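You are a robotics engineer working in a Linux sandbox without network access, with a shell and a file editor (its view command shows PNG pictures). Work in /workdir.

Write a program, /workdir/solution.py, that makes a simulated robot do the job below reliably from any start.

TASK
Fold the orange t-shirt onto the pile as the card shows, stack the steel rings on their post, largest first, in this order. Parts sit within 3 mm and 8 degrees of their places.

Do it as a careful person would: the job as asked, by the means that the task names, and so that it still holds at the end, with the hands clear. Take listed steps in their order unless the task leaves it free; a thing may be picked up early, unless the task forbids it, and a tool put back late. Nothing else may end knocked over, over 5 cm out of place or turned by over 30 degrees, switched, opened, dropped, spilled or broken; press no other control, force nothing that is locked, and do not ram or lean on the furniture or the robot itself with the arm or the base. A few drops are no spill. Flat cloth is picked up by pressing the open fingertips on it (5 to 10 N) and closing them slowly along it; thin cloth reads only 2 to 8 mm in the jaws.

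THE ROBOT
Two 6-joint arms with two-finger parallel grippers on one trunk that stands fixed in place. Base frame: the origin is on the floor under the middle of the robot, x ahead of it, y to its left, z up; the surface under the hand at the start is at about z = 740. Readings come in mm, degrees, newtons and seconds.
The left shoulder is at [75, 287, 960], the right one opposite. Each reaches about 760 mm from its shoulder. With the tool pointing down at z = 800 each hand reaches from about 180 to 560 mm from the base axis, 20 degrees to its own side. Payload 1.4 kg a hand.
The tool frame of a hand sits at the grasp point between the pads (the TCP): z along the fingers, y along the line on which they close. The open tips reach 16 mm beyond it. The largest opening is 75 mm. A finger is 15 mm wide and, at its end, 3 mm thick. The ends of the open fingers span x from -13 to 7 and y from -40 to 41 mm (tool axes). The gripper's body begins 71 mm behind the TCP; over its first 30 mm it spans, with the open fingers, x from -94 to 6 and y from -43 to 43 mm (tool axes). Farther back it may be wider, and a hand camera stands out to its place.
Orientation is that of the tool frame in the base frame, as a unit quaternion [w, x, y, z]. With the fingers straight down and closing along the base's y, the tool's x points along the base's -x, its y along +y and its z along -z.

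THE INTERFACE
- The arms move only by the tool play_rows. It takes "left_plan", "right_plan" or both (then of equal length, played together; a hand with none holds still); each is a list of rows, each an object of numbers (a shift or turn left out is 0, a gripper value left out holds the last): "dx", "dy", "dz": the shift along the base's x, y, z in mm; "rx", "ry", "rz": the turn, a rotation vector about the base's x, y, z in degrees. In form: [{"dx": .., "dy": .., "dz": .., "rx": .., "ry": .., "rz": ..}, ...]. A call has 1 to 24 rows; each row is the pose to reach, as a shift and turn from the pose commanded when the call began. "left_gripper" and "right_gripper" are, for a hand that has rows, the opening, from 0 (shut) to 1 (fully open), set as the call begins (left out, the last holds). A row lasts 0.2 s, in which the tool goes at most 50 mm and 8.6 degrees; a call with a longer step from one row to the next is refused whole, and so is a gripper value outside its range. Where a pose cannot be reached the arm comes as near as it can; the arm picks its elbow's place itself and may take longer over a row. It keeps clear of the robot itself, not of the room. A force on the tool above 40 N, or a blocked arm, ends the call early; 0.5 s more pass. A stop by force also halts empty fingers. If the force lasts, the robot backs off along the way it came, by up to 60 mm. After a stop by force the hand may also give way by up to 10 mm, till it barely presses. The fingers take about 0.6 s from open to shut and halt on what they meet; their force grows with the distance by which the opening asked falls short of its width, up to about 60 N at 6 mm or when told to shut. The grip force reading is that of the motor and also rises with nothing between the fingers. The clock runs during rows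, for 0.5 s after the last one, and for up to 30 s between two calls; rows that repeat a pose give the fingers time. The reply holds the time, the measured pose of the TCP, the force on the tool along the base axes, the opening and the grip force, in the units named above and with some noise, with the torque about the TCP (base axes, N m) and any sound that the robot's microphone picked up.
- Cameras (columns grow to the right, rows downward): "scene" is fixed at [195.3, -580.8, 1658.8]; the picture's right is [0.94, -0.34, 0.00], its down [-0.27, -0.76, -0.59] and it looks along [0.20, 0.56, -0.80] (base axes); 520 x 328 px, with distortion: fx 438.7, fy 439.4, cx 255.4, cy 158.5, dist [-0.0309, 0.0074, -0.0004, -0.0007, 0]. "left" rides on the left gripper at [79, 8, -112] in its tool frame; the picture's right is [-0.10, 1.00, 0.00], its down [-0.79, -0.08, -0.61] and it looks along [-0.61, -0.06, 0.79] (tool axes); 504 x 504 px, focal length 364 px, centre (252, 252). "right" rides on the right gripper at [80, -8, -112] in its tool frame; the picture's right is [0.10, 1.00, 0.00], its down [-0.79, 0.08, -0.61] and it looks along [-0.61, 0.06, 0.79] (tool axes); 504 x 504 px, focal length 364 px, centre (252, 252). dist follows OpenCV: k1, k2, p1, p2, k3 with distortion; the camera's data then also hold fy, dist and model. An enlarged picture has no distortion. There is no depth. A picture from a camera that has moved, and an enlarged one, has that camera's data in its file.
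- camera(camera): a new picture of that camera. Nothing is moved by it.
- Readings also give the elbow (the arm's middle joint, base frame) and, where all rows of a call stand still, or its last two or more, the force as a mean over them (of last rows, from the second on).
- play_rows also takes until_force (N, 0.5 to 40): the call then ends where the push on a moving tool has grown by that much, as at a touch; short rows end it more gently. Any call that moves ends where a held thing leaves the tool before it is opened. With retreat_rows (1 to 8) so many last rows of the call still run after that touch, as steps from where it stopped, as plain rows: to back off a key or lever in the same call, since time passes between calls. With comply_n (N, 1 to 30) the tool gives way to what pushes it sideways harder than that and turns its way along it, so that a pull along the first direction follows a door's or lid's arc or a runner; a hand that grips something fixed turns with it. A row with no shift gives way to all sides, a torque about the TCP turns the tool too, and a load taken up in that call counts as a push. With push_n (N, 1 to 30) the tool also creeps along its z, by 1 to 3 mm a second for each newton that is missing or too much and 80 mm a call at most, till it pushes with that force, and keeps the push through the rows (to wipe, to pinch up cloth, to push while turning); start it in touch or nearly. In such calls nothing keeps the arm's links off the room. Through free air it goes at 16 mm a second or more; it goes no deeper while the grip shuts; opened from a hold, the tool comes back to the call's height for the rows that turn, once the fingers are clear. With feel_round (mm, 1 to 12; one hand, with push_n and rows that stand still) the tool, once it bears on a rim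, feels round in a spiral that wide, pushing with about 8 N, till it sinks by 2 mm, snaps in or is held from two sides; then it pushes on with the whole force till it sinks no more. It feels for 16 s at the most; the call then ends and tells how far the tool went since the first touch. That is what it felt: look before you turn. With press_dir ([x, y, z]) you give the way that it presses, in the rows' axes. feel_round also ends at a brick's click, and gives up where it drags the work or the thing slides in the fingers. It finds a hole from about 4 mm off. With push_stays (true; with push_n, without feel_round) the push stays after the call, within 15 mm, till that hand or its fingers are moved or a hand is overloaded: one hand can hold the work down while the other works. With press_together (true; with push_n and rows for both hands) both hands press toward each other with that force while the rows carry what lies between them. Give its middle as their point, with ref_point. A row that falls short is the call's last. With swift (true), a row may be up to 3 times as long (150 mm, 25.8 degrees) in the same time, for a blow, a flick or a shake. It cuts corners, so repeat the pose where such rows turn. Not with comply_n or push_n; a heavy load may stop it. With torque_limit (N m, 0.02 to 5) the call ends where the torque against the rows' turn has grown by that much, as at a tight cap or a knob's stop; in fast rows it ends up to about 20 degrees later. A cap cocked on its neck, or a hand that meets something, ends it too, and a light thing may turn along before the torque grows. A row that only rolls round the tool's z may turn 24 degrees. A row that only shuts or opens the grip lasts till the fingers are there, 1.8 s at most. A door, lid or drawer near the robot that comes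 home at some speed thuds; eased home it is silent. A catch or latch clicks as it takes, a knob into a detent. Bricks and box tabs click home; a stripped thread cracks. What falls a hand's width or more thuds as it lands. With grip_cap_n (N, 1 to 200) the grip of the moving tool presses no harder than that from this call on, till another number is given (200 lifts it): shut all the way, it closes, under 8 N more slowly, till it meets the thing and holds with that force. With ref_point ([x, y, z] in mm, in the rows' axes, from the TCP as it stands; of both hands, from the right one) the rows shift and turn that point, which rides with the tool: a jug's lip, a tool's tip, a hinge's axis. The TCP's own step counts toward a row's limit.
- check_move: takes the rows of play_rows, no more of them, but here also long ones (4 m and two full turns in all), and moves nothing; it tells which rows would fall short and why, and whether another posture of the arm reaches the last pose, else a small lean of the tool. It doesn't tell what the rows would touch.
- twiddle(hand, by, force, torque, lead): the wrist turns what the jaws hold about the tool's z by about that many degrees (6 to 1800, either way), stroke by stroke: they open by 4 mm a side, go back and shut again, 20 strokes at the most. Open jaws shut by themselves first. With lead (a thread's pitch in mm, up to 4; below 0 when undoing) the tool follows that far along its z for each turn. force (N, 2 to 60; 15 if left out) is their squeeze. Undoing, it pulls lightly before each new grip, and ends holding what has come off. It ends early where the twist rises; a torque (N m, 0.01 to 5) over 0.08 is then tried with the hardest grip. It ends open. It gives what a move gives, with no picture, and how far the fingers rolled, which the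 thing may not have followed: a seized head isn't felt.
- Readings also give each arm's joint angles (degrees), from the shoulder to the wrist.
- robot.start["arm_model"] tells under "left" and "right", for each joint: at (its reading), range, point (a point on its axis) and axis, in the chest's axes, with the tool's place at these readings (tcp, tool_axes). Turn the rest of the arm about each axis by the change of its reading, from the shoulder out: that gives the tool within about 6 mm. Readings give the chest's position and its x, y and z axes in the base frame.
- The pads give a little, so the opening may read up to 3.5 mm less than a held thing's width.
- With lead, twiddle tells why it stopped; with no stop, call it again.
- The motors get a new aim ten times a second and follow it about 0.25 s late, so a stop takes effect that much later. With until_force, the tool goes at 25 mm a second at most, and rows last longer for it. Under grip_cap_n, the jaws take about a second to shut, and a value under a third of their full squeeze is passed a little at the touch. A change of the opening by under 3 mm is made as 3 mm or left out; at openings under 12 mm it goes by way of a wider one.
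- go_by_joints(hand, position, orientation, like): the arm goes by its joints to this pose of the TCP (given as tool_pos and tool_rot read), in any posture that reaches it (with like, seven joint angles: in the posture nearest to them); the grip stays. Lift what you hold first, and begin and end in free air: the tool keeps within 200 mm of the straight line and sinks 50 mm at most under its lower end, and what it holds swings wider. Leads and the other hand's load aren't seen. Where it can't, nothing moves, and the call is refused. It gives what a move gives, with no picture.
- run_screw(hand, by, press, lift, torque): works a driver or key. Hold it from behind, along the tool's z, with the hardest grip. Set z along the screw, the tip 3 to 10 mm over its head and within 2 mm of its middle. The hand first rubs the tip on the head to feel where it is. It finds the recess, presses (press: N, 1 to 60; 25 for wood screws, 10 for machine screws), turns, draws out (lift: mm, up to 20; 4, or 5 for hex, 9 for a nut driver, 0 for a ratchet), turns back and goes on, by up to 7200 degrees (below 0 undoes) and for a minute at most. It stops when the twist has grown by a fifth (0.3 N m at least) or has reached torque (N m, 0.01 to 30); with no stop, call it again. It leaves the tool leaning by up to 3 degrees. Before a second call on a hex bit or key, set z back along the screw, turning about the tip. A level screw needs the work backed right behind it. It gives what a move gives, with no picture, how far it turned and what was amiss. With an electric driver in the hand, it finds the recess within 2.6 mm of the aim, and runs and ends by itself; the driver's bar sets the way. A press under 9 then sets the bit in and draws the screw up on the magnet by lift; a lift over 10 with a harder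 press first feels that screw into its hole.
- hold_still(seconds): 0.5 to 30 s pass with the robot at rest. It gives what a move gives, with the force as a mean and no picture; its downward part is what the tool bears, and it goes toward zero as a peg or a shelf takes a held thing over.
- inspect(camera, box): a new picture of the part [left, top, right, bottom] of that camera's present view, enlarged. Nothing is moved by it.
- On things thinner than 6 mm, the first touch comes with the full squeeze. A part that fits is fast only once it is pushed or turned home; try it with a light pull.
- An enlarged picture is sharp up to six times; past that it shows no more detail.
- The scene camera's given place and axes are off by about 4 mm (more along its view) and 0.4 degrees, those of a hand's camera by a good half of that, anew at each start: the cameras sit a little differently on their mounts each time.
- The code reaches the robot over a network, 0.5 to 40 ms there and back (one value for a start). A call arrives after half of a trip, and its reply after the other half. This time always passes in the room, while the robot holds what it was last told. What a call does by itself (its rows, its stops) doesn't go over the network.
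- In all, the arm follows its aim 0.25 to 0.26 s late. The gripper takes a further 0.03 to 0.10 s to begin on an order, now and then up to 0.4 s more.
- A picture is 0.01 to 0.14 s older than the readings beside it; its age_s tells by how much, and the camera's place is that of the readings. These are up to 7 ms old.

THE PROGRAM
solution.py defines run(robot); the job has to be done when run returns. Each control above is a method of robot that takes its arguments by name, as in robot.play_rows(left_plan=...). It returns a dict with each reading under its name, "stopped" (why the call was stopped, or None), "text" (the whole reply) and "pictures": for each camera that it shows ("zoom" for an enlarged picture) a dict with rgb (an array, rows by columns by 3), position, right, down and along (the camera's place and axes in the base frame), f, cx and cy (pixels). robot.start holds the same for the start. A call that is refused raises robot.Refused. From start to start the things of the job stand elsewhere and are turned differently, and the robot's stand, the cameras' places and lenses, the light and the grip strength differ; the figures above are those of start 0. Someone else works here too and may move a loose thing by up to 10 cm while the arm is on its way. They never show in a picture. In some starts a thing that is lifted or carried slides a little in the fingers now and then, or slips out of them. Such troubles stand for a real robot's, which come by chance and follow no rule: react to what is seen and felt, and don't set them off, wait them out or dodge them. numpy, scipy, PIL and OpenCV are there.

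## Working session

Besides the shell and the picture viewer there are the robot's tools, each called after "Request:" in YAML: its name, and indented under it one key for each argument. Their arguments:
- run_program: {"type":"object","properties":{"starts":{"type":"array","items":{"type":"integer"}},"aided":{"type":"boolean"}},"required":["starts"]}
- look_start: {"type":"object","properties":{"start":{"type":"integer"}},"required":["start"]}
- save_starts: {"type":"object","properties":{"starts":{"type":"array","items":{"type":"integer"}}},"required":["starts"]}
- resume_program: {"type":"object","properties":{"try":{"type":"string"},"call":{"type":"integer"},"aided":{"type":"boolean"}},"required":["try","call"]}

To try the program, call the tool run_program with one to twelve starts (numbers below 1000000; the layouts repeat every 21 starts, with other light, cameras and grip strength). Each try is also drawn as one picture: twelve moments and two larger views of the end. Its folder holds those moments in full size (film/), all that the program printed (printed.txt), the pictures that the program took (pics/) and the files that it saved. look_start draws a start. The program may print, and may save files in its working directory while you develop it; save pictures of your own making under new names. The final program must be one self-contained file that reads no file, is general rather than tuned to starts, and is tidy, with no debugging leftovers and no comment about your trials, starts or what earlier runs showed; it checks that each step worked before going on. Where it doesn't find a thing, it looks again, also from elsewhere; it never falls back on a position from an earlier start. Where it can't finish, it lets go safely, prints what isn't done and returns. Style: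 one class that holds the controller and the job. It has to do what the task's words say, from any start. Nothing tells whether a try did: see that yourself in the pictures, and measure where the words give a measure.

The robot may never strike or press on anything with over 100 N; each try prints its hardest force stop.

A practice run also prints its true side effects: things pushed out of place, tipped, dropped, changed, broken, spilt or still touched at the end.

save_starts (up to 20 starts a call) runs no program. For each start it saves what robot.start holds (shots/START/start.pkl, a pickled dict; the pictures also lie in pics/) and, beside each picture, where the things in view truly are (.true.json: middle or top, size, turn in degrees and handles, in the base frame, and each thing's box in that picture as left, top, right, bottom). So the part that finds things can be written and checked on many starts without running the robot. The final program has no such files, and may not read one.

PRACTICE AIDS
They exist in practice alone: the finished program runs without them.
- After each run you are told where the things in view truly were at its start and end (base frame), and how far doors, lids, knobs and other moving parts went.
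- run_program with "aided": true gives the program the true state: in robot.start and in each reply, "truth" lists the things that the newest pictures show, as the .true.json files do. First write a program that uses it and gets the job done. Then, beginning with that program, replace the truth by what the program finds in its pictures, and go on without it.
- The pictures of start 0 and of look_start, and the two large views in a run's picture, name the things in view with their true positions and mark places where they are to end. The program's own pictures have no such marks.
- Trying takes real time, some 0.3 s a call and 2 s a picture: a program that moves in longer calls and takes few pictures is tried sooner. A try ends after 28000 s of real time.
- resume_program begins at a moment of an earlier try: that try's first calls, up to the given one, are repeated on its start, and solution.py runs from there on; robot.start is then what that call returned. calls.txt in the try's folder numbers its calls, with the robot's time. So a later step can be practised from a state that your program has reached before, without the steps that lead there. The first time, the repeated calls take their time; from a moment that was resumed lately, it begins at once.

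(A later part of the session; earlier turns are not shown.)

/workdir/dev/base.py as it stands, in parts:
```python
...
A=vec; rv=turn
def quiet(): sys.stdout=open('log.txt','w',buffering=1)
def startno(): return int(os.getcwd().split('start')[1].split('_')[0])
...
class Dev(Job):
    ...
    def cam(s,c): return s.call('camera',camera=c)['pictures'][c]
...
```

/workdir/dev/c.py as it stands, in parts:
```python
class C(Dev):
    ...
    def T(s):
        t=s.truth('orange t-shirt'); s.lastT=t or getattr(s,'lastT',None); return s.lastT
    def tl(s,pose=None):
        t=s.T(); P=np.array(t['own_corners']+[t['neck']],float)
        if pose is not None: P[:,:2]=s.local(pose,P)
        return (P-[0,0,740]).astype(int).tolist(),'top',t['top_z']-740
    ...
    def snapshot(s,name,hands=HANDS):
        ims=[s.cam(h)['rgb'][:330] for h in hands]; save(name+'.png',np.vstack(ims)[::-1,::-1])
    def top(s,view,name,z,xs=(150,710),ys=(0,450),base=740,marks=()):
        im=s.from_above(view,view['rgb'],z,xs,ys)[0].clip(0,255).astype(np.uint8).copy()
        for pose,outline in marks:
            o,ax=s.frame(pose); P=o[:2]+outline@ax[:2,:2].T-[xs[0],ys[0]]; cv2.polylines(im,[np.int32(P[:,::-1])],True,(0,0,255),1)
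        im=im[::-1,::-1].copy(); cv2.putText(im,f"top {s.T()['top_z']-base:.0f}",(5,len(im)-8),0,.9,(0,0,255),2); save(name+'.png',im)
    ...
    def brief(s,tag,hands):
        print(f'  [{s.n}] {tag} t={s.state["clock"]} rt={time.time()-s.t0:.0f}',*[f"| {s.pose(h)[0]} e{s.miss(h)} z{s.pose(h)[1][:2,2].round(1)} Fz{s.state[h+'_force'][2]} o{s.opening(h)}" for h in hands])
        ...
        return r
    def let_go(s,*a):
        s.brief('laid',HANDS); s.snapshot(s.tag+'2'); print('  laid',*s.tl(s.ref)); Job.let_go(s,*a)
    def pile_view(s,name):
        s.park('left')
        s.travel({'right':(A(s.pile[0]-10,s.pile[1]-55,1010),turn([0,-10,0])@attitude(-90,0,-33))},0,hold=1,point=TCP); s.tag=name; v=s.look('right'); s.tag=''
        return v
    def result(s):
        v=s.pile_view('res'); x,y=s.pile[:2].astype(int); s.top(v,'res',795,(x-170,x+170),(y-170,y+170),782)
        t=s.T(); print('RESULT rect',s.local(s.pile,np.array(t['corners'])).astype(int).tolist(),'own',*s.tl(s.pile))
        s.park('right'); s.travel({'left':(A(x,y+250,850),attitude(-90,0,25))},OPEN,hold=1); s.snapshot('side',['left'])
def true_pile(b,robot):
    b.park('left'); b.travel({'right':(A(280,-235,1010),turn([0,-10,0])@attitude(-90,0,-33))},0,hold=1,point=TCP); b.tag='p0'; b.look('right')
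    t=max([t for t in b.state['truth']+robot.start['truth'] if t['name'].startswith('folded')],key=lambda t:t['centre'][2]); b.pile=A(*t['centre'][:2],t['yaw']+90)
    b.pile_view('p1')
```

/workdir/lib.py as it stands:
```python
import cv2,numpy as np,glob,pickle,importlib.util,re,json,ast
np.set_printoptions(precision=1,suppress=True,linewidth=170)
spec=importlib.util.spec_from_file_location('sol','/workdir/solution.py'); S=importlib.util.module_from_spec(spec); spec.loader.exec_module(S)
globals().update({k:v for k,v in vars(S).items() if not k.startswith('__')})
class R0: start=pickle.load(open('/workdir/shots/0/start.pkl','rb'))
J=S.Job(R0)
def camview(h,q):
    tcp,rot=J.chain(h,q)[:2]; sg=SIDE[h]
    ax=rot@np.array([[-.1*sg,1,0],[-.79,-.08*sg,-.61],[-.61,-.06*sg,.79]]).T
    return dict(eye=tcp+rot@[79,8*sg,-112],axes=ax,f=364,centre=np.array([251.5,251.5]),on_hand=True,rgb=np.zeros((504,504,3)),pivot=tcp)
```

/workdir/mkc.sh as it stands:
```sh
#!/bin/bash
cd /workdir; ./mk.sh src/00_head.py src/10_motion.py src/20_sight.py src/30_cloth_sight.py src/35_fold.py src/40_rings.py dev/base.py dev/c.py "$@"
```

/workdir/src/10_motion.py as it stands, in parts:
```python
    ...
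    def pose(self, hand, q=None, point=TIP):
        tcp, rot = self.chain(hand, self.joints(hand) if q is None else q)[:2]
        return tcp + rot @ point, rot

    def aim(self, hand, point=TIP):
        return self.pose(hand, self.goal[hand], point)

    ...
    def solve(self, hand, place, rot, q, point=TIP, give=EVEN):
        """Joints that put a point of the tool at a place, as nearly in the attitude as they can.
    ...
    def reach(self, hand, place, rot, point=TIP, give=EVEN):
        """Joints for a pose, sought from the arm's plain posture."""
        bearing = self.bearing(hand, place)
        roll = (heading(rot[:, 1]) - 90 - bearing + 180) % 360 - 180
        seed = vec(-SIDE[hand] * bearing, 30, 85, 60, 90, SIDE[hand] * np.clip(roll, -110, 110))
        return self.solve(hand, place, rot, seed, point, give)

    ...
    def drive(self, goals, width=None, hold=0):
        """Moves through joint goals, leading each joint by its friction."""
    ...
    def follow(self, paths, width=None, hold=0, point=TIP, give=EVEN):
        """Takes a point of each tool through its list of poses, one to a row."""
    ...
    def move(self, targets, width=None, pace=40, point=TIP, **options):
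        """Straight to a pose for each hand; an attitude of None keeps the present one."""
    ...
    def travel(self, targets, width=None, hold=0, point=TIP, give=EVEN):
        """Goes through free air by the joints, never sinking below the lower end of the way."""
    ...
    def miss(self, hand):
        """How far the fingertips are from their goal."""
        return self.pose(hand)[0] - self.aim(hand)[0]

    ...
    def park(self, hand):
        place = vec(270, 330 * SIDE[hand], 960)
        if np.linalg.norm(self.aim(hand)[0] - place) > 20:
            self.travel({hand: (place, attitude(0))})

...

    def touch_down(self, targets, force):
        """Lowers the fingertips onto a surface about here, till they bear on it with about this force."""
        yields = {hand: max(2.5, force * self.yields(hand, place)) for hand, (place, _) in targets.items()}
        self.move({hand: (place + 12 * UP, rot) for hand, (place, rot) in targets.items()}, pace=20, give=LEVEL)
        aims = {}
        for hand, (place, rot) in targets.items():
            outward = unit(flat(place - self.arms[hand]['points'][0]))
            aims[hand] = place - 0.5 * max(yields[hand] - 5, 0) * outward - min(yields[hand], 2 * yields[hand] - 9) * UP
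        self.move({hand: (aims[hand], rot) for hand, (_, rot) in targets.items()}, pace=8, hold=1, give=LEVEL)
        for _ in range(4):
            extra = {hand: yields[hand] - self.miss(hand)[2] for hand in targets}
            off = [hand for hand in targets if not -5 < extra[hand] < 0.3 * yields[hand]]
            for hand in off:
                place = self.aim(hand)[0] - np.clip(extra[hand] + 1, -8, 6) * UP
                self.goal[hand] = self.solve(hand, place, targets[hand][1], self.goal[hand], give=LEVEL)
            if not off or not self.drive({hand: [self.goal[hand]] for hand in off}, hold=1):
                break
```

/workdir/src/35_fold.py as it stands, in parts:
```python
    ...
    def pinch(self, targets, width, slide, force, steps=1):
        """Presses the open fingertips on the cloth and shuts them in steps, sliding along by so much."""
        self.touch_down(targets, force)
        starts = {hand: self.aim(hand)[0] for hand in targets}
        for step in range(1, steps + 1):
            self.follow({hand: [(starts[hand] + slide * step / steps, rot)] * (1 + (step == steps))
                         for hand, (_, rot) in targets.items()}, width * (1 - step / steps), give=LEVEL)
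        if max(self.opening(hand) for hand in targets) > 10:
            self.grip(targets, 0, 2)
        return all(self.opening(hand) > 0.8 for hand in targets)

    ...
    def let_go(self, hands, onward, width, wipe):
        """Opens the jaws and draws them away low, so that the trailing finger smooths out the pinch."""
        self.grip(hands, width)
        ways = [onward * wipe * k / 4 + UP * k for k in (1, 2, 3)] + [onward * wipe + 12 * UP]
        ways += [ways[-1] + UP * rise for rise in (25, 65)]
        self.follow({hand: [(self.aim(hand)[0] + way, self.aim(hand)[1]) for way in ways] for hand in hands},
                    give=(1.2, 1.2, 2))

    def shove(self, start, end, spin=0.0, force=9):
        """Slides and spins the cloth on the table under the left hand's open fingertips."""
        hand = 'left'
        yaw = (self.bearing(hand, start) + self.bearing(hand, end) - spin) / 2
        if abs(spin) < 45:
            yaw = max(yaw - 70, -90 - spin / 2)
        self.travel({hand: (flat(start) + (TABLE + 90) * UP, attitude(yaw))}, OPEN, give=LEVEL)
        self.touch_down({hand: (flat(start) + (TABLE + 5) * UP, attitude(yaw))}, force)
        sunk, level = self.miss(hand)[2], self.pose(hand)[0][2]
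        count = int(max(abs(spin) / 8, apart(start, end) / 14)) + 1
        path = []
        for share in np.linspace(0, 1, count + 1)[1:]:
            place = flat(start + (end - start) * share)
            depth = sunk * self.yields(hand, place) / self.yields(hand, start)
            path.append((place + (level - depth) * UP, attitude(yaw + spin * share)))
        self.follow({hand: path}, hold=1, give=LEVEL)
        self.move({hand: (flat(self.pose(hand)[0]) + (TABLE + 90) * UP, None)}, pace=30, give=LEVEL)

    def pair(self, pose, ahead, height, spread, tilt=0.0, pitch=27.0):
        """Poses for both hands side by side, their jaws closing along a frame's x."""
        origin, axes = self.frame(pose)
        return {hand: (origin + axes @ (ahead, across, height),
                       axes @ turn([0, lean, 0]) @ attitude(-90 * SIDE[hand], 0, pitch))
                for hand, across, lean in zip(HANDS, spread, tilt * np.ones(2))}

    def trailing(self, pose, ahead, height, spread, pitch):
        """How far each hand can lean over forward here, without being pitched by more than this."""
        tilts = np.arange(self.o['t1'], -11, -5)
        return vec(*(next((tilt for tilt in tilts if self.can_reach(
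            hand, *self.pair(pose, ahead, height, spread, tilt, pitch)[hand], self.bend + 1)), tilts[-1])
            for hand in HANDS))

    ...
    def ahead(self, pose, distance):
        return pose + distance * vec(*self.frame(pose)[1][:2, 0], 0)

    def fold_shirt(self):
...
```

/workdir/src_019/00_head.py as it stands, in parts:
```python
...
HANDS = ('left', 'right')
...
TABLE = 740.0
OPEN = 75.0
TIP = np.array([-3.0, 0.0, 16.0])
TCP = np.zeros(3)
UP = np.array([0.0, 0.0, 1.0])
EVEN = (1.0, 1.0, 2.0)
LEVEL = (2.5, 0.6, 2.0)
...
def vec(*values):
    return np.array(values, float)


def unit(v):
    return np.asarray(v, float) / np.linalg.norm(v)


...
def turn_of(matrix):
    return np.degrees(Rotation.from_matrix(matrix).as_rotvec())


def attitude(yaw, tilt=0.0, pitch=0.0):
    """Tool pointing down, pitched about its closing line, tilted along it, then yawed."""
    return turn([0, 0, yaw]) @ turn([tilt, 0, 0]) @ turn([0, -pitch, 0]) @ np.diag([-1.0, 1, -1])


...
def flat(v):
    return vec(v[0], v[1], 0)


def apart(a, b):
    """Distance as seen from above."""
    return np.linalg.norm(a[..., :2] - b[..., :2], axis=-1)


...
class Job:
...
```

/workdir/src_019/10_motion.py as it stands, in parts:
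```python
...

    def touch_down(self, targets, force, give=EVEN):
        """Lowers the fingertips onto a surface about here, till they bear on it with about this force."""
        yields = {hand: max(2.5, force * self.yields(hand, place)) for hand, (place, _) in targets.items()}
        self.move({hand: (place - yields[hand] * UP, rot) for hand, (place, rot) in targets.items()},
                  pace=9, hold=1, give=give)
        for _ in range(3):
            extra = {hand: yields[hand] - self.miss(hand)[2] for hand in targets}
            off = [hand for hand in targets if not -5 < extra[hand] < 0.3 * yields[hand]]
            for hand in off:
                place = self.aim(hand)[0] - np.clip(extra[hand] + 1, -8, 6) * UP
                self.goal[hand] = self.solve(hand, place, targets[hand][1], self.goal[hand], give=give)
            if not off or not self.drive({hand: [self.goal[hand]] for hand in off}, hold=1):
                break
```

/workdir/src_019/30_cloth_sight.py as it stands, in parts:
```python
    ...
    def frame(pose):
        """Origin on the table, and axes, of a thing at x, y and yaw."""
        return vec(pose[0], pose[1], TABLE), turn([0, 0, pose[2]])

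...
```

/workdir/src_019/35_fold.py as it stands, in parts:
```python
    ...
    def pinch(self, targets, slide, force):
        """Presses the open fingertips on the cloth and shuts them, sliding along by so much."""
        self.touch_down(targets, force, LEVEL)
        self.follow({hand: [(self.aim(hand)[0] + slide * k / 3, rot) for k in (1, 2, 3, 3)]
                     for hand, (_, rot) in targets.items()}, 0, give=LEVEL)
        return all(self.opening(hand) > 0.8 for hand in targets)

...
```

```bash
cd /workdir && python3 - <<'E'
p='src/10_motion.py'; s=open(p).read()
old=s[s.index("    def touch_down("):]
new='''    def touch_down(self, targets, force, give=EVEN):
        """Lowers the fingertips onto a surface about here, till they bear on it with about this force."""
        yields = {hand: max(2.5, force * self.yields(hand, place)) for hand, (place, _) in targets.items()}
        paths = {}
        for hand, (place, rot) in targets.items():
            skid = 0.5 * max(yields[hand] - 5, 0) * unit(flat(place - self.arms[hand]['points'][0]))
            paths[hand] = [(place + height * UP, rot) for height in (18, 10, 3)]
            paths[hand] += [(place - share * (skid + yields[hand] * UP), rot) for share in (0.3, 0.7, 1)]
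        self.follow(paths, hold=1, give=give)
        for _ in range(3):
            extra = {hand: yields[hand] - self.miss(hand)[2] for hand in targets}
            off = [hand for hand in targets if extra[hand] < -5 or
                   extra[hand] > 0.3 * yields[hand] and self.state[hand + '_force'][2] < force + 12]
            if not off:
                break
            for hand in off:
                place = self.aim(hand)[0] - np.clip(extra[hand] + 1, -8, 0.5 * yields[hand] + 3) * UP
                self.goal[hand] = self.solve(hand, place, targets[hand][1], self.goal[hand], give=give)
            self.drive({hand: [self.goal[hand]] for hand in off}, hold=1)
'''
s=s.replace(old,new); open(p,'w').write(s)
p='src/35_fold.py'; s=open(p).read()
s=s.replace("self.touch_down(targets, force)","self.touch_down(targets, force, LEVEL)")
s=s.replace("""        self.touch_down({hand: (flat(start) + (TABLE + 5) * UP, attitude(yaw))}, force)""","""        self.move({hand: (flat(start) + (TABLE + 45) * UP, attitude(yaw))}, pace=25, give=LEVEL)
        self.touch_down({hand: (flat(start) + (TABLE + 5) * UP, attitude(yaw))}, force, LEVEL)""")
open(p,'w').write(s)
p='dev/c.py'; s=open(p).read()
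s=s.replace("""    def let_go(s,*a):
        s.brief('laid',HANDS); s.snapshot(s.tag+'2'); print('  laid',*s.tl(s.ref)); Job.let_go(s,*a)""","""    def let_go(s,hands,*a):
        s.brief('laid',hands)
        if len(hands)==2: s.snapshot(s.tag+'2'); print('  laid',*s.tl(s.ref))
        Job.let_go(s,hands,*a)
        if len(hands)==2: s.snapshot(s.tag+'3'); print('  freed',*s.tl(s.ref))
    def farthest(s,*a):
        r=Job.farthest(s,*a); print('  farthest',r if r is None else round(r,1)); return r
    def left_behind(s,*a):
        r=Job.left_behind(s,*a); print('  behind',round(float(r),2)); return r
    def turn_in(s,side,edge,slant,*a):
        r=Job.turn_in(s,side,edge,slant,*a); s.cam('left'); print('  turned',side,edge,r,*s.tl(s.shirt)); return r
    def pat(s):
        o,ax=s.frame(s.pile); h='right'; s.park('left'); rot=attitude(s.pile[2])
        for u,v in ((60,0),(0,0),(-70,45),(-70,-45),(0,-45),(0,45),(65,45),(65,-45)):
            p=o+ax@(u,v,50)
            s.travel({h:(p+60*UP,rot)},OPEN); s.touch_down({h:(p,rot)},6,LEVEL); s.move({h:(p+60*UP,rot)},pace=30); s.cam(h); print('  pat',u,v,s.T()['top_z']-782)""")
s=s.replace("""    def result(s):
        v=s.pile_view('res'); x,y=s.pile[:2].astype(int); s.top(v,'res',795,(x-170,x+170),(y-170,y+170),782)""","""    def result(s,name='res'):
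        v=s.pile_view(name); x,y=s.pile[:2].astype(int); s.top(v,name,800,(x-170,x+170),(y-170,y+170),782)""")
s=s.replace("""        s.park('right'); s.travel({'left':(A(x,y+250,850)""","""    def side_view(s):
        x,y=s.pile[:2]; s.park('right'); s.travel({'left':(A(x,y+250,850)""")
s=s.replace("""attitude(-90,0,-33))},0,hold=1,point=TCP); s.tag=name""","""attitude(-90,0,-33))},OPEN,hold=1,point=TCP); s.tag=name""")
s=s.replace("""    b.pile_view('p1')""","")
open(p,'w').write(s)
E
cat > dev/c1.py <<'E'
import traceback
SIDES=[dict(flap=0,bulge=20,arch=47),dict(flap=60,bulge=10,arch=42),dict(flap=110,bulge=10,arch=42)]
TOPS=[dict(top=(48,6,-10),force=12),dict(top=(48,6,-18),force=12),dict(top=(58,6,-14),force=12),dict(top=(42,4,-14),force=16)]
def run(robot):
    quiet(); b=C(robot); k=startno()//21%12
    b.o=dict(e=92,ef=92,lean=(60,30)[k%2],h=280,t1=30,short=12,drag=8,hem=(36,6,-8),over=0,low=(22,14)[k//6],open=(34,22)[k//2%2],**SIDES[k%3],**TOPS[k%4]); print(b.o)
    try:
        true_pile(b,robot); print('pile',b.pile)
        try: b.fold_shirt()
        except Unfinished as e: print('UNFINISHED',e)
        b.result(); b.side_view()
        if apart(np.array(b.T()['centre']),b.pile)<40: b.pat(); b.result('res2')
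    except Exception: print(traceback.format_exc())
E
./mkc.sh dev/c1.py && for n in 504 529 565; do python3 fake.py $n /workdir/fk.py; tail -4 /tmp/f_start$n/log.txt | cut -c1-200; done; cut -c1-210 /tmp/f_start565/log.txt | head -70
```

```text
  [121] laid t=233.7 rt=10 | [ 361.2 -111.1  798.3] e[ 4.1 -3.1 -5.7] z[-0.4 -0.6] Fz0.5 o3 | [ 363.4 -235.3  801.9] e[-0.4  0.8 -2.1] z[-0.5  0.4] Fz0.2 o3
  laid [[-87, 306, 2], [-72, 639, 2], [276, 711, 3], [256, 206, 3], [354, 455, 2]] top 8.0
  freed [[-87, 306, 2], [-72, 639, 2], [276, 711, 3], [256, 206, 3], [354, 455, 2]] top 8.0
RESULT rect [[-72, 639], [-87, 306], [256, 206], [276, 711]] own [[-87, 306, 2], [-72, 639, 2], [276, 711, 3], [256, 206, 3], [354, 455, 2]] top 8.0
  [142] laid t=259.0 rt=11 | [ 413.6 -168.6  798.6] e[ 3.7 -2.6 -5.4] z[-0.1 -0.7] Fz-0.1 o3 | [ 414.2 -297.9  800.5] e[-2.7 -0.4 -3.5] z[-0.2  0.4] Fz0.0 o3
  laid [[-100, 237, 2], [-108, 570, 2], [236, 664, 3], [247, 159, 3], [329, 414, 2]] top 8.0
  freed [[-100, 237, 2], [-108, 570, 2], [236, 664, 3], [247, 159, 3], [329, 414, 2]] top 8.0
RESULT rect [[-108, 570], [-100, 237], [247, 159], [236, 664]] own [[-100, 237, 2], [-108, 570, 2], [236, 664, 3], [247, 159, 3], [329, 414, 2]] top 8.0
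  [172] laid t=325.0 rt=12 | [ 363.7 -183.6  798.7] e[ 3.6 -2.4 -5.3] z[-0.3 -0.7] Fz1.0 o3 | [ 381.6 -315.4  801.9] e[ 7.7 -2.6 -2.1] z[0.1 0.5] Fz0.3 o3
  laid [[-83, 297, 2], [-62, 629, 2], [288, 693, 3], [256, 190, 3], [360, 436, 2]] top 8.0
  freed [[-83, 297, 2], [-62, 629, 2], [288, 693, 3], [256, 190, 3], [360, 436, 2]] top 8.0
RESULT rect [[-62, 629], [-83, 297], [256, 190], [288, 693]] own [[-83, 297, 2], [-62, 629, 2], [288, 693, 3], [256, 190, 3], [360, 436, 2]] top 8.0
{'e': 92, 'ef': 92, 'lean': 60, 'h': 280, 't1': 30, 'short': 12, 'drag': 8, 'hem': (36, 6, -8), 'over': 0, 'low': 22, 'open': 22, 'flap': 110, 'bulge': 10, 'arch': 42, 'top': (58, 6, -14), 'force': 12}
pile [ 305. -255.    6.]
o0 [[191, 32, 2], [177, 365, 2], [519, 465, 3], [540, -39, 3], [618, 217, 2]] top 8.0
  edge -0.8
  [16] down t=27.5 rt=2 | [311.   41.  744.4] e[ 13.6 -12.   12.2] z[ 0.  -0.1] Fz1.0 o30.0
  [17] shut t=28.4 rt=2 | [298.6  73.3 728.4] e[ 1.7  5.3 -3.9] z[0. 0.] Fz1.0 o3
  [18] laid t=30.7 rt=2 | [288.7 150.3 746.5] e[-5.2  1.1 -5.5] z[ 0.  -0.4] Fz1.0 o3
  turned -1 (110, 166.5) True [[2, -165, 2], [1, 167, 2], [346, 254, 3], [349, -249, 3], [436, 3, 2]] top 8.0
  edge -4.0
  [29] down t=43.8 rt=3 | [501.3  -9.1 749.2] e[ 7.5 -6.7 24.9] z[ 0.3 -0.1] Fz1.0 o30.0
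  [30] shut t=44.7 rt=3 | [496.3  15.1 708.6] e[ -4.3   4.2 -15.8] z[ 0.2 -0.1] Fz1.0 o3
  [31] laid t=48.8 rt=3 | [498.6 225.9 749. ] e[-1.9  0.7 -4. ] z[ 0.  -0.9] Fz1.0 o3
  turned -1 [296. 231.] True [[2, -165, 2], [1, 167, 2], [346, 254, 3], [349, -249, 3], [436, 3, 2]] top 8.0
o1 [[191, 32, 2], [177, 365, 2], [519, 465, 3], [540, -39, 3], [618, 217, 2]] top 8.0
  shirt [182.9 197.9   1.9] fold [0, 166, 194, 0, 173]
  edge 1.1
  [43] down t=65.1 rt=4 | [301.  350.7 740.6] e[13.2 -1.2  6.7] z[ 0. -0.] Fz1.0 o30.0
  [44] shut t=66.0 rt=4 | [282.5 336.8 728. ] e[-5.9 -0.1 -5.9] z[-0.  0.] Fz1.0 o3
  [45] laid t=68.3 rt=4 | [297.4 251.9 748.6] e[ 6.3 -2.1 -3.4] z[0.  0.4] Fz1.0 o3
  turned 1 (110, 166.5) True [[2, -166, 2], [0, 167, 2], [344, 255, 3], [349, -248, 3], [435, 4, 2]] top 8.0
  edge 3.3
  [56] down t=80.6 rt=4 | [497.2 426.6 747.7] e[20.1  0.1 18.6] z[0.1 0. ] Fz1.0 o30.0
  [57] shut t=81.5 rt=4 | [481.3 412.  722.9] e[-3.6 -1.7 -6.2] z[-0.  0.] Fz1.0 o3
  [58] laid t=85.2 rt=4 | [505.6 189.8 752.2] e[ 3.1 -2.6 -6.8] z[0.3 0.7] Fz1.0 o3
  turned 1 [296. 231.] True [[2, -166, 2], [0, 167, 2], [344, 255, 3], [349, -248, 3], [435, 4, 2]] top 8.0
o2 [[191, 32, 2], [177, 365, 2], [519, 465, 3], [540, -39, 3], [618, 217, 2]] top 8.0
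  box [402.4 205.1   1.8] [437.6 184.6] ends [-219.5  220.3] L [93, 93, 0, 0, 93] R [93, 93, 93, 93, 93]
  [70] down t=104.4 rt=5 | [421.1 200.8 719. ] e[11.7 -5.2  4. ] z[ 0. -0.] Fz1.0 o75.0
o3 [[191, 32, 2], [177, 365, 2], [519, 465, 3], [540, -39, 3], [618, 217, 2]] top 8.0
  box [403.1 204.7   1.8] [437.2 184.5] ends [-219.5  220.2] L [93, 93, 0, 0, 0] R [93, 93, 93, 93, 93]
CHECK hem 76
  edge 1.6
  edge 0.0
  [88] down t=142.3 rt=6 | [188.1 266.2 726.1] e[-4.8  2.2 -3.2] z[ 0.1 -0.6] Fz1.0 o36.0 | [202.4 143.  737.3] e[ 4.6 12.7  9. ] z[0.1 0.5] Fz0.3 o36.0
  [90] shut t=145.5 rt=6 | [220.6 267.2 731.7] e[9.9 2.5 2.4] z[ 0.2 -0.4] Fz1.0 o3 | [222.4 148.  747.8] e[ 6.7 17.2 19.5] z[0.1 0.5] Fz0.3 o3
  [93] carried t=150.5 rt=6 | [ 222.   267.4 1026. ] e[-0.3 -1.8  3. ] z[ 0.4 -0.5] Fz1.0 o3 | [ 226.5  146.3 1019.8] e[ 0.3  0.2 -3.2] z[0.4 0.4] Fz0.3 o3
  [94] carried t=157.5 rt=6 | [392.  275.3 786.7] e[-3.2  0.5 -3.3] z[-0.4 -0.5] Fz1.0 o3 | [403.7 155.  783.9] e[ 4.5  3.4 -6.1] z[-0.1  0.5] Fz0.3 o3
  farthest 11.0
  farthest 25.8
  [97] laid t=160.1 rt=7 | [430.7 270.9 756.2] e[-2.9 -5.1 -3.8] z[-0.4 -0.5] Fz1.0 o3 | [435.2 148.7 744. ] e[ -2.3  -4.1 -16. ] z[-0.1  0.6] Fz0.3 o3
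  laid [[1, -165, 2], [-2, 167, 2], [342, 256, 3], [347, -247, 3], [433, 5, 2]] top 8.0
  freed [[1, -165, 2], [-2, 167, 2], [342, 256, 3], [347, -247, 3], [433, 5, 2]] top 8.0
o4 [[191, 32, 2], [177, 365, 2], [519, 465, 3], [540, -39, 3], [618, 217, 2]] top 8.0
  box [354.4 135.3   1.8] [221.7 182.5] ends [-111.8  112.1] L [92, 92, 92, 92, 92] R [0, 0, 92, 92, 92]
  [115] down t=194.8 rt=8 | [356.4 132.4 702.9] e[ 4.8 -4.4 -4.8] z[ 0. -0.] Fz1.0 o75.0
o5 [[191, 32, 2], [177, 365, 2], [519, 465, 3], [540, -39, 3], [618, 217, 2]] top 8.0
  box [354.3 135.5   1.8] [221.8 182.5] ends [-111.8  112.1] L [92, 92, 92, 92, 92] R [0, 0, 0, 92, 92]
  [128] down t=220.2 rt=8 | [356.2 132.5 702.5] e[ 4.6 -4.5 -5.3] z[ 0. -0.] Fz1.0 o75.0
o6 [[191, 32, 2], [177, 365, 2], [519, 465, 3], [540, -39, 3], [618, 217, 2]] top 8.0
  box [354.3 135.5   1.8] [221.8 182.5] ends [-111.8  112.1] L [92, 92, 92, 92, 92] R [0, 0, 0, 92, 92]
  [141] down t=249.2 rt=9 | [356.2 132.5 702.5] e[ 4.6 -4.5 -5.3] z[ 0. -0.] Fz1.0 o75.0
o7 [[191, 32, 2], [177, 365, 2], [519, 465, 3], [540, -39, 3], [618, 217, 2]] top 8.0
  box [354.3 135.5   1.8] [221.8 182.5] ends [-111.8  112.1] L [92, 92, 92, 92, 92] R [0, 0, 0, 92, 92]
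CHECK turn 147
  turn (array([247.6, 132.1,   1.8]), np.float64(223.4430924495776))
  edge 3.9
  edge 2.5
  [158] down t=294.0 rt=10 | [271.7 192.7 725.4] e[ 8.4 -4.3  0.9] z[ 0.2 -0.5] Fz1.0 o58.0 | [270.3  70.1 697.3] e[ 3.7  6.1 -2.9] z[0.2 0.5] Fz0.3 o58.0
  [161] shut t=298.6 rt=10 | [300.8 199.4 729.5] e[9.5 1.6 5. ] z[ 0.3 -0.4] Fz1.0 o3 | [305.5  71.2 715.1] e[10.8  6.3 15. ] z[0.2 0.5] Fz0.3 o3
  [164] carried t=301.6 rt=11 | [347.2 201.  819.3] e[ 4.8 -1.8  7.3] z[ 0.2 -0.5] Fz1.0 o3 | [350.7  74.8 826.7] e[ 4.1  4.3 14.7] z[0.2 0.5] Fz0.3 o3
  behind 1.0
  behind 1.0
  [167] carried t=305.4 rt=11 | [ 388.6  209.  1004. ] e[1.2 4.8 6.5] z[ 0.4 -0.4] Fz1.0 o3 | [ 396.    67.6 1003.7] e[ 4.4 -4.4  6.3] z[0.4 0.5] Fz0.3 o3
  [168] carried t=315.2 rt=11 | [ 177.6 -199.8  992.2] e[-1.3  0.4 -5.3] z[ 0.4 -0.4] Fz1.0 o3 | [ 186.6 -332.9  992.4] e[-6.1 -1.2 -5.1] z[0.4 0.1] Fz0.3 o3
  hang [[-83, 297, 2], [-62, 629, 2], [288, 693, 3], [256, 190, 3], [360, 436, 2]] top 8.0
  [172] carried t=325.0 rt=12 | [ 363.7 -183.6  798.7] e[ 3.6 -2.4 -5.3] z[-0.3 -0.7] Fz1.0 o3 | [ 381.6 -315.4  801.9] e[ 7.7 -2.6 -2.1] z[0.1 0.5] Fz0.3 o3
  [172] laid t=325.0 rt=12 | [ 363.7 -183.6  798.7] e[ 3.6 -2.4 -5.3] z[-0.3 -0.7] Fz1.0 o3 | [ 381.6 -315.4  801.9] e[ 7.7 -2.6 -2.1] z[0.1 0.5] Fz0.3 o3
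  laid [[-83, 297, 2], [-62, 629, 2], [288, 693, 3], [256, 190, 3], [360, 436, 2]] top 8.0
  freed [[-83, 297, 2], [-62, 629, 2], [288, 693, 3], [256, 190, 3], [360, 436, 2]] top 8.0
RESULT rect [[-62, 629], [-83, 297], [256, 190], [288, 693]] own [[-83, 297, 2], [-62, 629, 2], [288, 693, 3], [256, 190, 3], [360, 436, 2]] top 8.0
```

```bash
cd /workdir && cat > t6.py <<'E'
from lib import *
import sys
J.bend=52; J.o=dict(t1=30)
def gap(P):
    pts=[]
    for h in HANDS:
        at,rot=P[h]; B=np.array([(x,y,z) for x in np.linspace(-94,6,8) for y in (-43,0,43) for z in (-71,-86,-101)])
        B=np.vstack([B,[(x,0,z) for z in np.linspace(16,-71,6) for x in (-13-.93*(16-z),)]])
        pts.append(at+(B-TIP)@rot.T)
    return np.linalg.norm(pts[0][:,None]-pts[1],axis=-1).min()
for pile in (vec(290,-92,0),vec(290,-177,3),vec(293,-240,2),vec(305,-255,6),vec(341,-236,3)):
  for tilt in (-25,-40):
    print('pile',pile,'tilt',tilt)
    spread=vec(64,-64); hang=185; near=-120; end=72
    here,there=vec(380,215,0),J.ahead(pile,near)
    path=[J.pair(here+(there-here)*(1-np.cos(a))/2,0,hang+86,spread,tilt) for a in np.linspace(0,np.pi,19)]
    last=J.trailing(pile,end+30,62,spread,50)
    path+=[J.pair(pile,near,hang+86-k*14,spread,tilt) for k in (1,2,3)]
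    path+=[J.pair(pile,near+(end-near)*(1-(1-s)**1.6),60+(hang-16)*(1-s)**1.15,spread,tilt+(last-tilt)*s) for s in np.linspace(0,1,17)[1:]]
    q={h:J.reach(h,*path[0][h],give=LEVEL) for h in HANDS}
    for i,p in enumerate(path):
        out=[];P={}
        for h in HANDS:
            n=J.solve(h,*p[h],q[h],give=LEVEL); step=np.abs(n-q[h]).max(); q[h]=n; P[h]=at,rot=J.pose(h,n)
            out.append(f"{at.round()} m{np.linalg.norm(at-p[h][0]):.0f} a{turn_of(p[h][1].T@rot).round()} s{step:.0f}"+(f" q{n.round()}" if h=='right' else ''))
        if i in (12,15,18,21,23,25,37): print('  ',i,*out,f'gap {gap(P):.0f}')
E
python3 t6.py | cut -c1-190
```

```text
pile [290. -92.   0.] tilt -25
   12 [ 223.   49. 1011.] m0 a[-0. -0.  0.] s7 [ 222.  -79. 1011.] m0 a[0. 0. 0.] s6 q[ 64. -26. 121.  50.  98. -35.] gap 45
   15 [ 184.   -7. 1011.] m0 a[-0. -0.  0.] s3 [ 184. -135. 1011.] m0 a[-0. -0. -0.] s4 q[ 68. -41. 127.  59. 100. -31.] gap 45
   18 [ 170.  -28. 1011.] m0 a[-0. -0.  0.] s0 [ 170. -156. 1011.] m0 a[-0. -0. -0.] s1 q[ 71. -47. 128.  64. 102. -29.] gap 45
   21 [170. -28. 969.] m0 a[ 0.  0. -0.] s3 [ 170. -156.  969.] m0 a[0. 0. 0.] s3 q[ 71. -50. 139.  57. 102. -29.] gap 45
   23 [207. -28. 945.] m0 a[ 0.  0. -0.] s6 [ 207. -156.  945.] m0 a[0. 0. 0.] s10 q[ 47. -42. 140.  50.  84. -45.] gap 45
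   25 [241. -28. 921.] m0 a[-0. -0.  0.] s5 [ 241. -156.  921.] m0 a[0. 0. 0.] s7 q[ 34. -29. 138.  46.  74. -55.] gap 45
   37 [362. -28. 800.] m0 a[-0. -0.  0.] s7 [ 362. -156.  800.] m0 a[ 0. -0. -0.] s5 q[ 14.  46.  86.  71.  57. -75.] gap 45
pile [290. -92.   0.] tilt -40
   12 [ 223.   49. 1011.] m0 a[-0. -0.  0.] s6 [ 223.  -79. 1011.] m0 a[-0. -0. -0.] s6 q[ 75. -32. 131.  40. 116. -35.] gap 45
   15 [ 184.   -7. 1011.] m0 a[-0. -0.  0.] s4 [ 184. -135. 1011.] m0 a[-0. -0. -0.] s5 q[ 86. -45. 134.  55. 123. -24.] gap 45
   18 [ 170.  -28. 1011.] m0 a[-0. -0.  0.] s1 [ 170. -156. 1011.] m0 a[-0. -0. -0.] s1 q[ 94. -49. 134.  63. 127. -17.] gap 45
   21 [170. -28. 969.] m0 a[ 0.  0. -0.] s3 [ 170. -156.  969.] m0 a[0. 0. 0.] s3 q[ 94. -52. 145.  56. 127. -17.] gap 45
   23 [207. -28. 945.] m0 a[ 0.  0. -0.] s7 [ 207. -156.  945.] m0 a[0. 0. 0.] s15 q[ 62. -51. 148.  44. 101. -40.] gap 45
   25 [241. -28. 921.] m0 a[-0. -0.  0.] s6 [ 241. -156.  921.] m0 a[0. 0. 0.] s9 q[ 41. -39. 146.  39.  83. -52.] gap 45
   37 [362. -28. 800.] m0 a[-0. -0.  0.] s8 [ 362. -156.  800.] m0 a[ 0. -0. -0.] s6 q[ 14.  46.  86.  71.  57. -75.] gap 45
pile [ 290. -177.    3.] tilt -25
   12 [ 220.  -20. 1011.] m0 a[-0. -0.  0.] s6 [ 225. -148. 1011.] m0 a[0. 0. 0.] s8 q[ 49. -40. 127.  57.  88. -49.] gap 45
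   15 [ 181.  -93. 1011.] m0 a[-0. -0.  0.] s5 [ 187. -221. 1011.] m0 a[0. 0. 0.] s9 q[ 29. -56. 129.  73.  76. -65.] gap 45
   18 [ 167. -119. 1011.] m0 a[-0. -0.  0.] s1 [ 174. -247. 1011.] m0 a[0. 0. 0.] s4 q[  4. -57. 128.  84.  63. -89.] gap 45
   21 [ 167. -119.  969.] m0 a[ 0.  0. -0.] s3 [ 174. -247.  969.] m0 a[-0. -0. -0.] s4 q[  4. -63. 138.  79.  63. -89.] gap 45
   23 [ 204. -117.  945.] m0 a[ 0.  0. -0.] s5 [ 210. -245.  945.] m0 a[0. 0. 0.] s8 q[  3. -47. 140.  69.  63. -90.] gap 45
   25 [ 238. -116.  921.] m0 a[-0. -0.  0.] s5 [ 244. -243.  921.] m0 a[0. 0. 0.] s8 q[  3. -31. 138.  61.  63. -90.] gap 45
   37 [ 359. -109.  800.] m0 a[-0. -6.  0.] s4 [ 365. -237.  800.] m0 a[ 0. -0. -0.] s5 q[  3.  47.  85.  78.  63. -90.] gap 57
pile [ 290. -177.    3.] tilt -40
   12 [ 220.  -20. 1011.] m0 a[-0. -0.  0.] s7 [ 225. -148. 1011.] m0 a[0. 0. 0.] s9 q[ 64. -49. 137.  48. 107. -45.] gap 45
   15 [ 181.  -93. 1011.] m0 a[-0. -0.  0.] s5 [ 187. -221. 1011.] m0 a[-0. -0.  0.] s6 q[ 64. -69. 137.  67. 107. -45.] gap 45
   18 [ 167. -119. 1011.] m0 a[-0. -0.  0.] s1 [ 174. -247. 1011.] m0 a[-0. -0.  0.] s1 q[ 68. -75. 135.  76. 109. -43.] gap 45
   21 [ 167. -119.  969.] m0 a[ 0.  0. -0.] s3 [ 174. -247.  969.] m0 a[-0. -0.  0.] s3 q[ 69. -82. 145.  74. 109. -42.] gap 45
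   23 [ 204. -117.  945.] m0 a[ 0.  0. -0.] s6 [ 210. -245.  945.] m0 a[0. 0. 0.] s9 q[  4. -64. 148.  65.  63. -89.] gap 45
   25 [ 238. -116.  921.] m0 a[-0. -0.  0.] s6 [ 244. -243.  921.] m0 a[0. 0. 0.] s10 q[  3. -44. 146.  55.  63. -90.] gap 45
   37 [ 359. -109.  800.] m0 a[-0. -6.  0.] s5 [ 365. -237.  800.] m0 a[ 0. -0. -0.] s6 q[  3.  47.  85.  78.  63. -90.] gap 57
pile [ 293. -240.    2.] tilt -25
   12 [ 223.  -65. 1011.] m0 a[-0. -0.  0.] s7 [ 226. -193. 1011.] m0 a[0. 0. 0.] s9 q[ 33. -46. 128.  63.  79. -61.] gap 45
   15 [ 185. -149. 1011.] m0 a[-0. -0.  0.] s7 [ 189. -277. 1011.] m0 a[0. 7. 0.] s5 q[ -6. -54. 126.  85.  67. -97.] gap 32
   18 [ 171. -180. 1011.] m0 a[-0. -0.  0.] s2 [ 175. -308. 1011.] m0 a[ 1. 19. -0.] s3 q[  8. -59. 127.  85.  85. -85.] gap 12
   21 [ 171. -180.  969.] m0 a[ 0.  0. -0.] s3 [ 175. -308.  969.] m0 a[-0. 14.  0.] s7 q[ -19.  -60.  136.   85.   69. -110.] gap 21
   23 [ 208. -179.  945.] m0 a[ 0.  0. -0.] s5 [ 212. -307.  945.] m0 a[-0.  6.  0.] s8 q[ -22.  -43.  138.   77.   63. -115.] gap 33
   25 [ 242. -178.  921.] m0 a[-0. -0.  0.] s5 [ 246. -306.  921.] m0 a[0. 0. 0.] s8 q[ -20.  -27.  136.   69.   60. -115.] gap 45
   37 [ 363. -173.  800.] m0 a[ -1. -16.  -0.] s3 [ 367. -301.  800.] m0 a[0. 0. 0.] s4 q[ -7.  39.  95.  70.  66. -99.] gap 83
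pile [ 293. -240.    2.] tilt -40
   12 [ 223.  -65. 1011.] m0 a[-0. -0.  0.] s8 [ 226. -193. 1011.] m0 a[0. 0. 0.] s10 q[ 48. -59. 138.  54.  96. -56.] gap 45
   15 [ 185. -149. 1011.] m0 a[-0. -0.  0.] s7 [ 189. -277. 1011.] m0 a[-0.  7.  0.] s14 q[ -23.  -67.  133.   85.   56. -113.] gap 31
   18 [ 171. -180. 1011.] m0 a[-0. -0.  0.] s1 [ 175. -308. 1011.] m0 a[ 1. 15. -1.] s3 q[ 56. -74. 133.  85. 113. -49.] gap 19
   21 [ 171. -180.  969.] m0 a[ 0.  0. -0.] s3 [ 175. -308.  969.] m0 a[ 1. 13. -1.] s3 q[ 63. -82. 142.  85. 117. -43.] gap 22
   23 [ 208. -179.  945.] m0 a[ 0.  0. -0.] s6 [ 212. -307.  945.] m0 a[-0. 10.  0.] s9 q[ -24.  -60.  146.   72.   61. -115.] gap 26
   25 [ 242. -178.  921.] m0 a[-0. -0.  0.] s6 [ 246. -306.  921.] m0 a[-0.  3.  0.] s10 q[ -22.  -40.  144.   63.   59. -115.] gap 38
   37 [ 363. -173.  800.] m0 a[ -1. -16.  -0.] s4 [ 367. -301.  800.] m0 a[0. 0. 0.] s5 q[ -7.  39.  95.  70.  66. -99.] gap 83
pile [ 305. -255.    6.] tilt -25
   12 [ 229.  -83. 1011.] m0 a[-0. -0.  0.] s8 [ 239. -211. 1011.] m0 a[0. 0. 0.] s13 q[ 19. -43. 127.  66.  70. -76.] gap 45
   15 [ 192. -172. 1011.] m0 a[-0. -0.  0.] s10 [ 205. -299. 1011.] m0 a[ 0. 11.  0.] s8 q[ -14.  -49.  125.   85.   67. -109.] gap 25
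   18 [ 179. -204. 1011.] m0 a[-0. -2.  0.] s1 [ 192. -331. 1011.] m0 a[ 0. 22.  0.] s1 q[ -16.  -53.  126.   85.   76. -110.] gap 11
   21 [ 179. -204.  969.] m0 a[ 0.  0. -0.] s4 [ 192. -331.  970.] m1 a[-6. 14. 10.] s5 q[ -26.  -44.  131.   85.   69. -115.] gap 22
   23 [ 216. -200.  945.] m0 a[ 0.  0. -0.] s5 [ 229. -327.  945.] m0 a[-0. 14.  1.] s6 q[ -20.  -45.  139.   70.   68. -115.] gap 22
   25 [ 249. -196.  921.] m0 a[-0. -0.  0.] s5 [ 263. -324.  921.] m0 a[0. 9. 1.] s6 q[ -19.  -32.  140.   61.   65. -115.] gap 33
   37 [ 370. -184.  800.] m0 a[ -0. -16.  -0.] s3 [ 383. -311.  800.] m0 a[0. 0. 0.] s2 q[ -11.   19.  124.   37.   61. -110.] gap 79
pile [ 305. -255.    6.] tilt -40
   12 [ 229.  -83. 1011.] m0 a[-0. -0.  0.] s9 [ 239. -211. 1011.] m0 a[0. 0. 0.] s15 q[ 27. -59. 138.  55.  79. -73.] gap 45
   15 [ 192. -172. 1011.] m0 a[-0. -0.  0.] s9 [ 205. -299. 1011.] m0 a[-0. 14.  0.] s7 q[ -23.  -64.  133.   80.   60. -115.] gap 20
   18 [ 179. -204. 1011.] m0 a[-0. -0.  0.] s2 [ 192. -331. 1011.] m0 a[-0. 26.  1.] s1 q[ -26.  -68.  134.   80.   69. -115.] gap 3
   21 [ 179. -204.  969.] m0 a[ 0.  0. -0.] s3 [ 192. -331.  969.] m0 a[-0. 26.  1.] s3 q[ -26.  -75.  144.   76.   69. -115.] gap 3
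   23 [ 216. -200.  945.] m0 a[ 0.  0. -0.] s6 [ 229. -327.  945.] m0 a[-0. 18.  1.] s7 q[ -23.  -61.  148.   65.   65. -115.] gap 15
   25 [ 249. -196.  921.] m0 a[-0. -0.  0.] s6 [ 263. -324.  921.] m0 a[ 0. 12.  1.] s8 q[ -21.  -46.  149.   54.   63. -115.] gap 28
   37 [ 370. -184.  800.] m0 a[ -0. -16.  -0.] s4 [ 383. -311.  800.] m0 a[0. 0. 0.] s3 q[ -11.   19.  124.   37.   61. -110.] gap 79
pile [ 341. -236.    3.] tilt -25
   12 [ 258.  -64. 1011.] m0 a[-0. -0.  0.] s7 [ 263. -192. 1011.] m0 a[0. 0. 0.] s10 q[ 25. -38. 126.  59.  74. -69.] gap 45
   15 [ 229. -148. 1011.] m0 a[-0. -0.  0.] s7 [ 235. -276. 1011.] m0 a[0. 0. 0.] s14 q[ -14.  -41.  125.   81.   57. -108.] gap 45
   18 [ 218. -178. 1011.] m0 a[-0. -0.  0.] s1 [ 225. -306. 1011.] m0 a[-0.  7.  0.] s1 q[ -21.  -42.  124.   84.   61. -115.] gap 31
   21 [ 218. -178.  969.] m0 a[ 0.  0. -0.] s4 [ 225. -306.  969.] m0 a[-0.  7.  0.] s4 q[ -21.  -45.  135.   76.   61. -115.] gap 31
   23 [ 255. -176.  945.] m0 a[ 0.  0. -0.] s4 [ 261. -304.  945.] m0 a[0. 1. 0.] s7 q[ -20.  -31.  134.   68.   58. -115.] gap 42
   25 [ 289. -175.  921.] m0 a[-0. -0.  0.] s3 [ 295. -302.  921.] m0 a[-0. -0. -0.] s6 q[ -15.  -18.  132.   60.   59. -111.] gap 45
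   37 [ 410. -168.  800.] m0 a[ -1. -15.  -0.] s3 [ 416. -296.  800.] m0 a[0. 0. 0.] s3 q[  -6.   39.   92.   63.   65. -100.] gap 78
pile [ 341. -236.    3.] tilt -40
   12 [ 258.  -64. 1011.] m0 a[-0. -0.  0.] s7 [ 263. -192. 1011.] m0 a[0. 0. 0.] s10 q[ 33. -52. 138.  48.  84. -67.] gap 45
   15 [ 229. -148. 1011.] m0 a[-0. -0.  0.] s7 [ 235. -276. 1011.] m0 a[-0.  1.  0.] s20 q[ -22.  -55.  134.   75.   50. -115.] gap 43
   18 [ 218. -178. 1011.] m0 a[-0. -0.  0.] s1 [ 225. -306. 1011.] m0 a[-0. 11.  0.] s1 q[ -25.  -59.  134.   76.   58. -115.] gap 24
   21 [ 218. -178.  969.] m0 a[ 0.  0. -0.] s3 [ 225. -306.  969.] m0 a[-0. 11.  0.] s3 q[ -25.  -64.  144.   70.   58. -115.] gap 24
   23 [ 255. -176.  945.] m0 a[ 0.  0. -0.] s5 [ 261. -304.  945.] m0 a[0. 5. 0.] s9 q[ -22.  -46.  144.   60.   56. -115.] gap 35
   25 [ 289. -175.  921.] m0 a[-0. -0.  0.] s5 [ 295. -302.  921.] m0 a[0. 0. 0.] s8 q[ -19.  -28.  141.   52.   55. -114.] gap 45
   37 [ 410. -168.  800.] m0 a[ -1. -15.  -0.] s4 [ 416. -296.  800.] m0 a[0. 0. 0.] s4 q[  -6.   39.   92.   63.   65. -100.] gap 78
```

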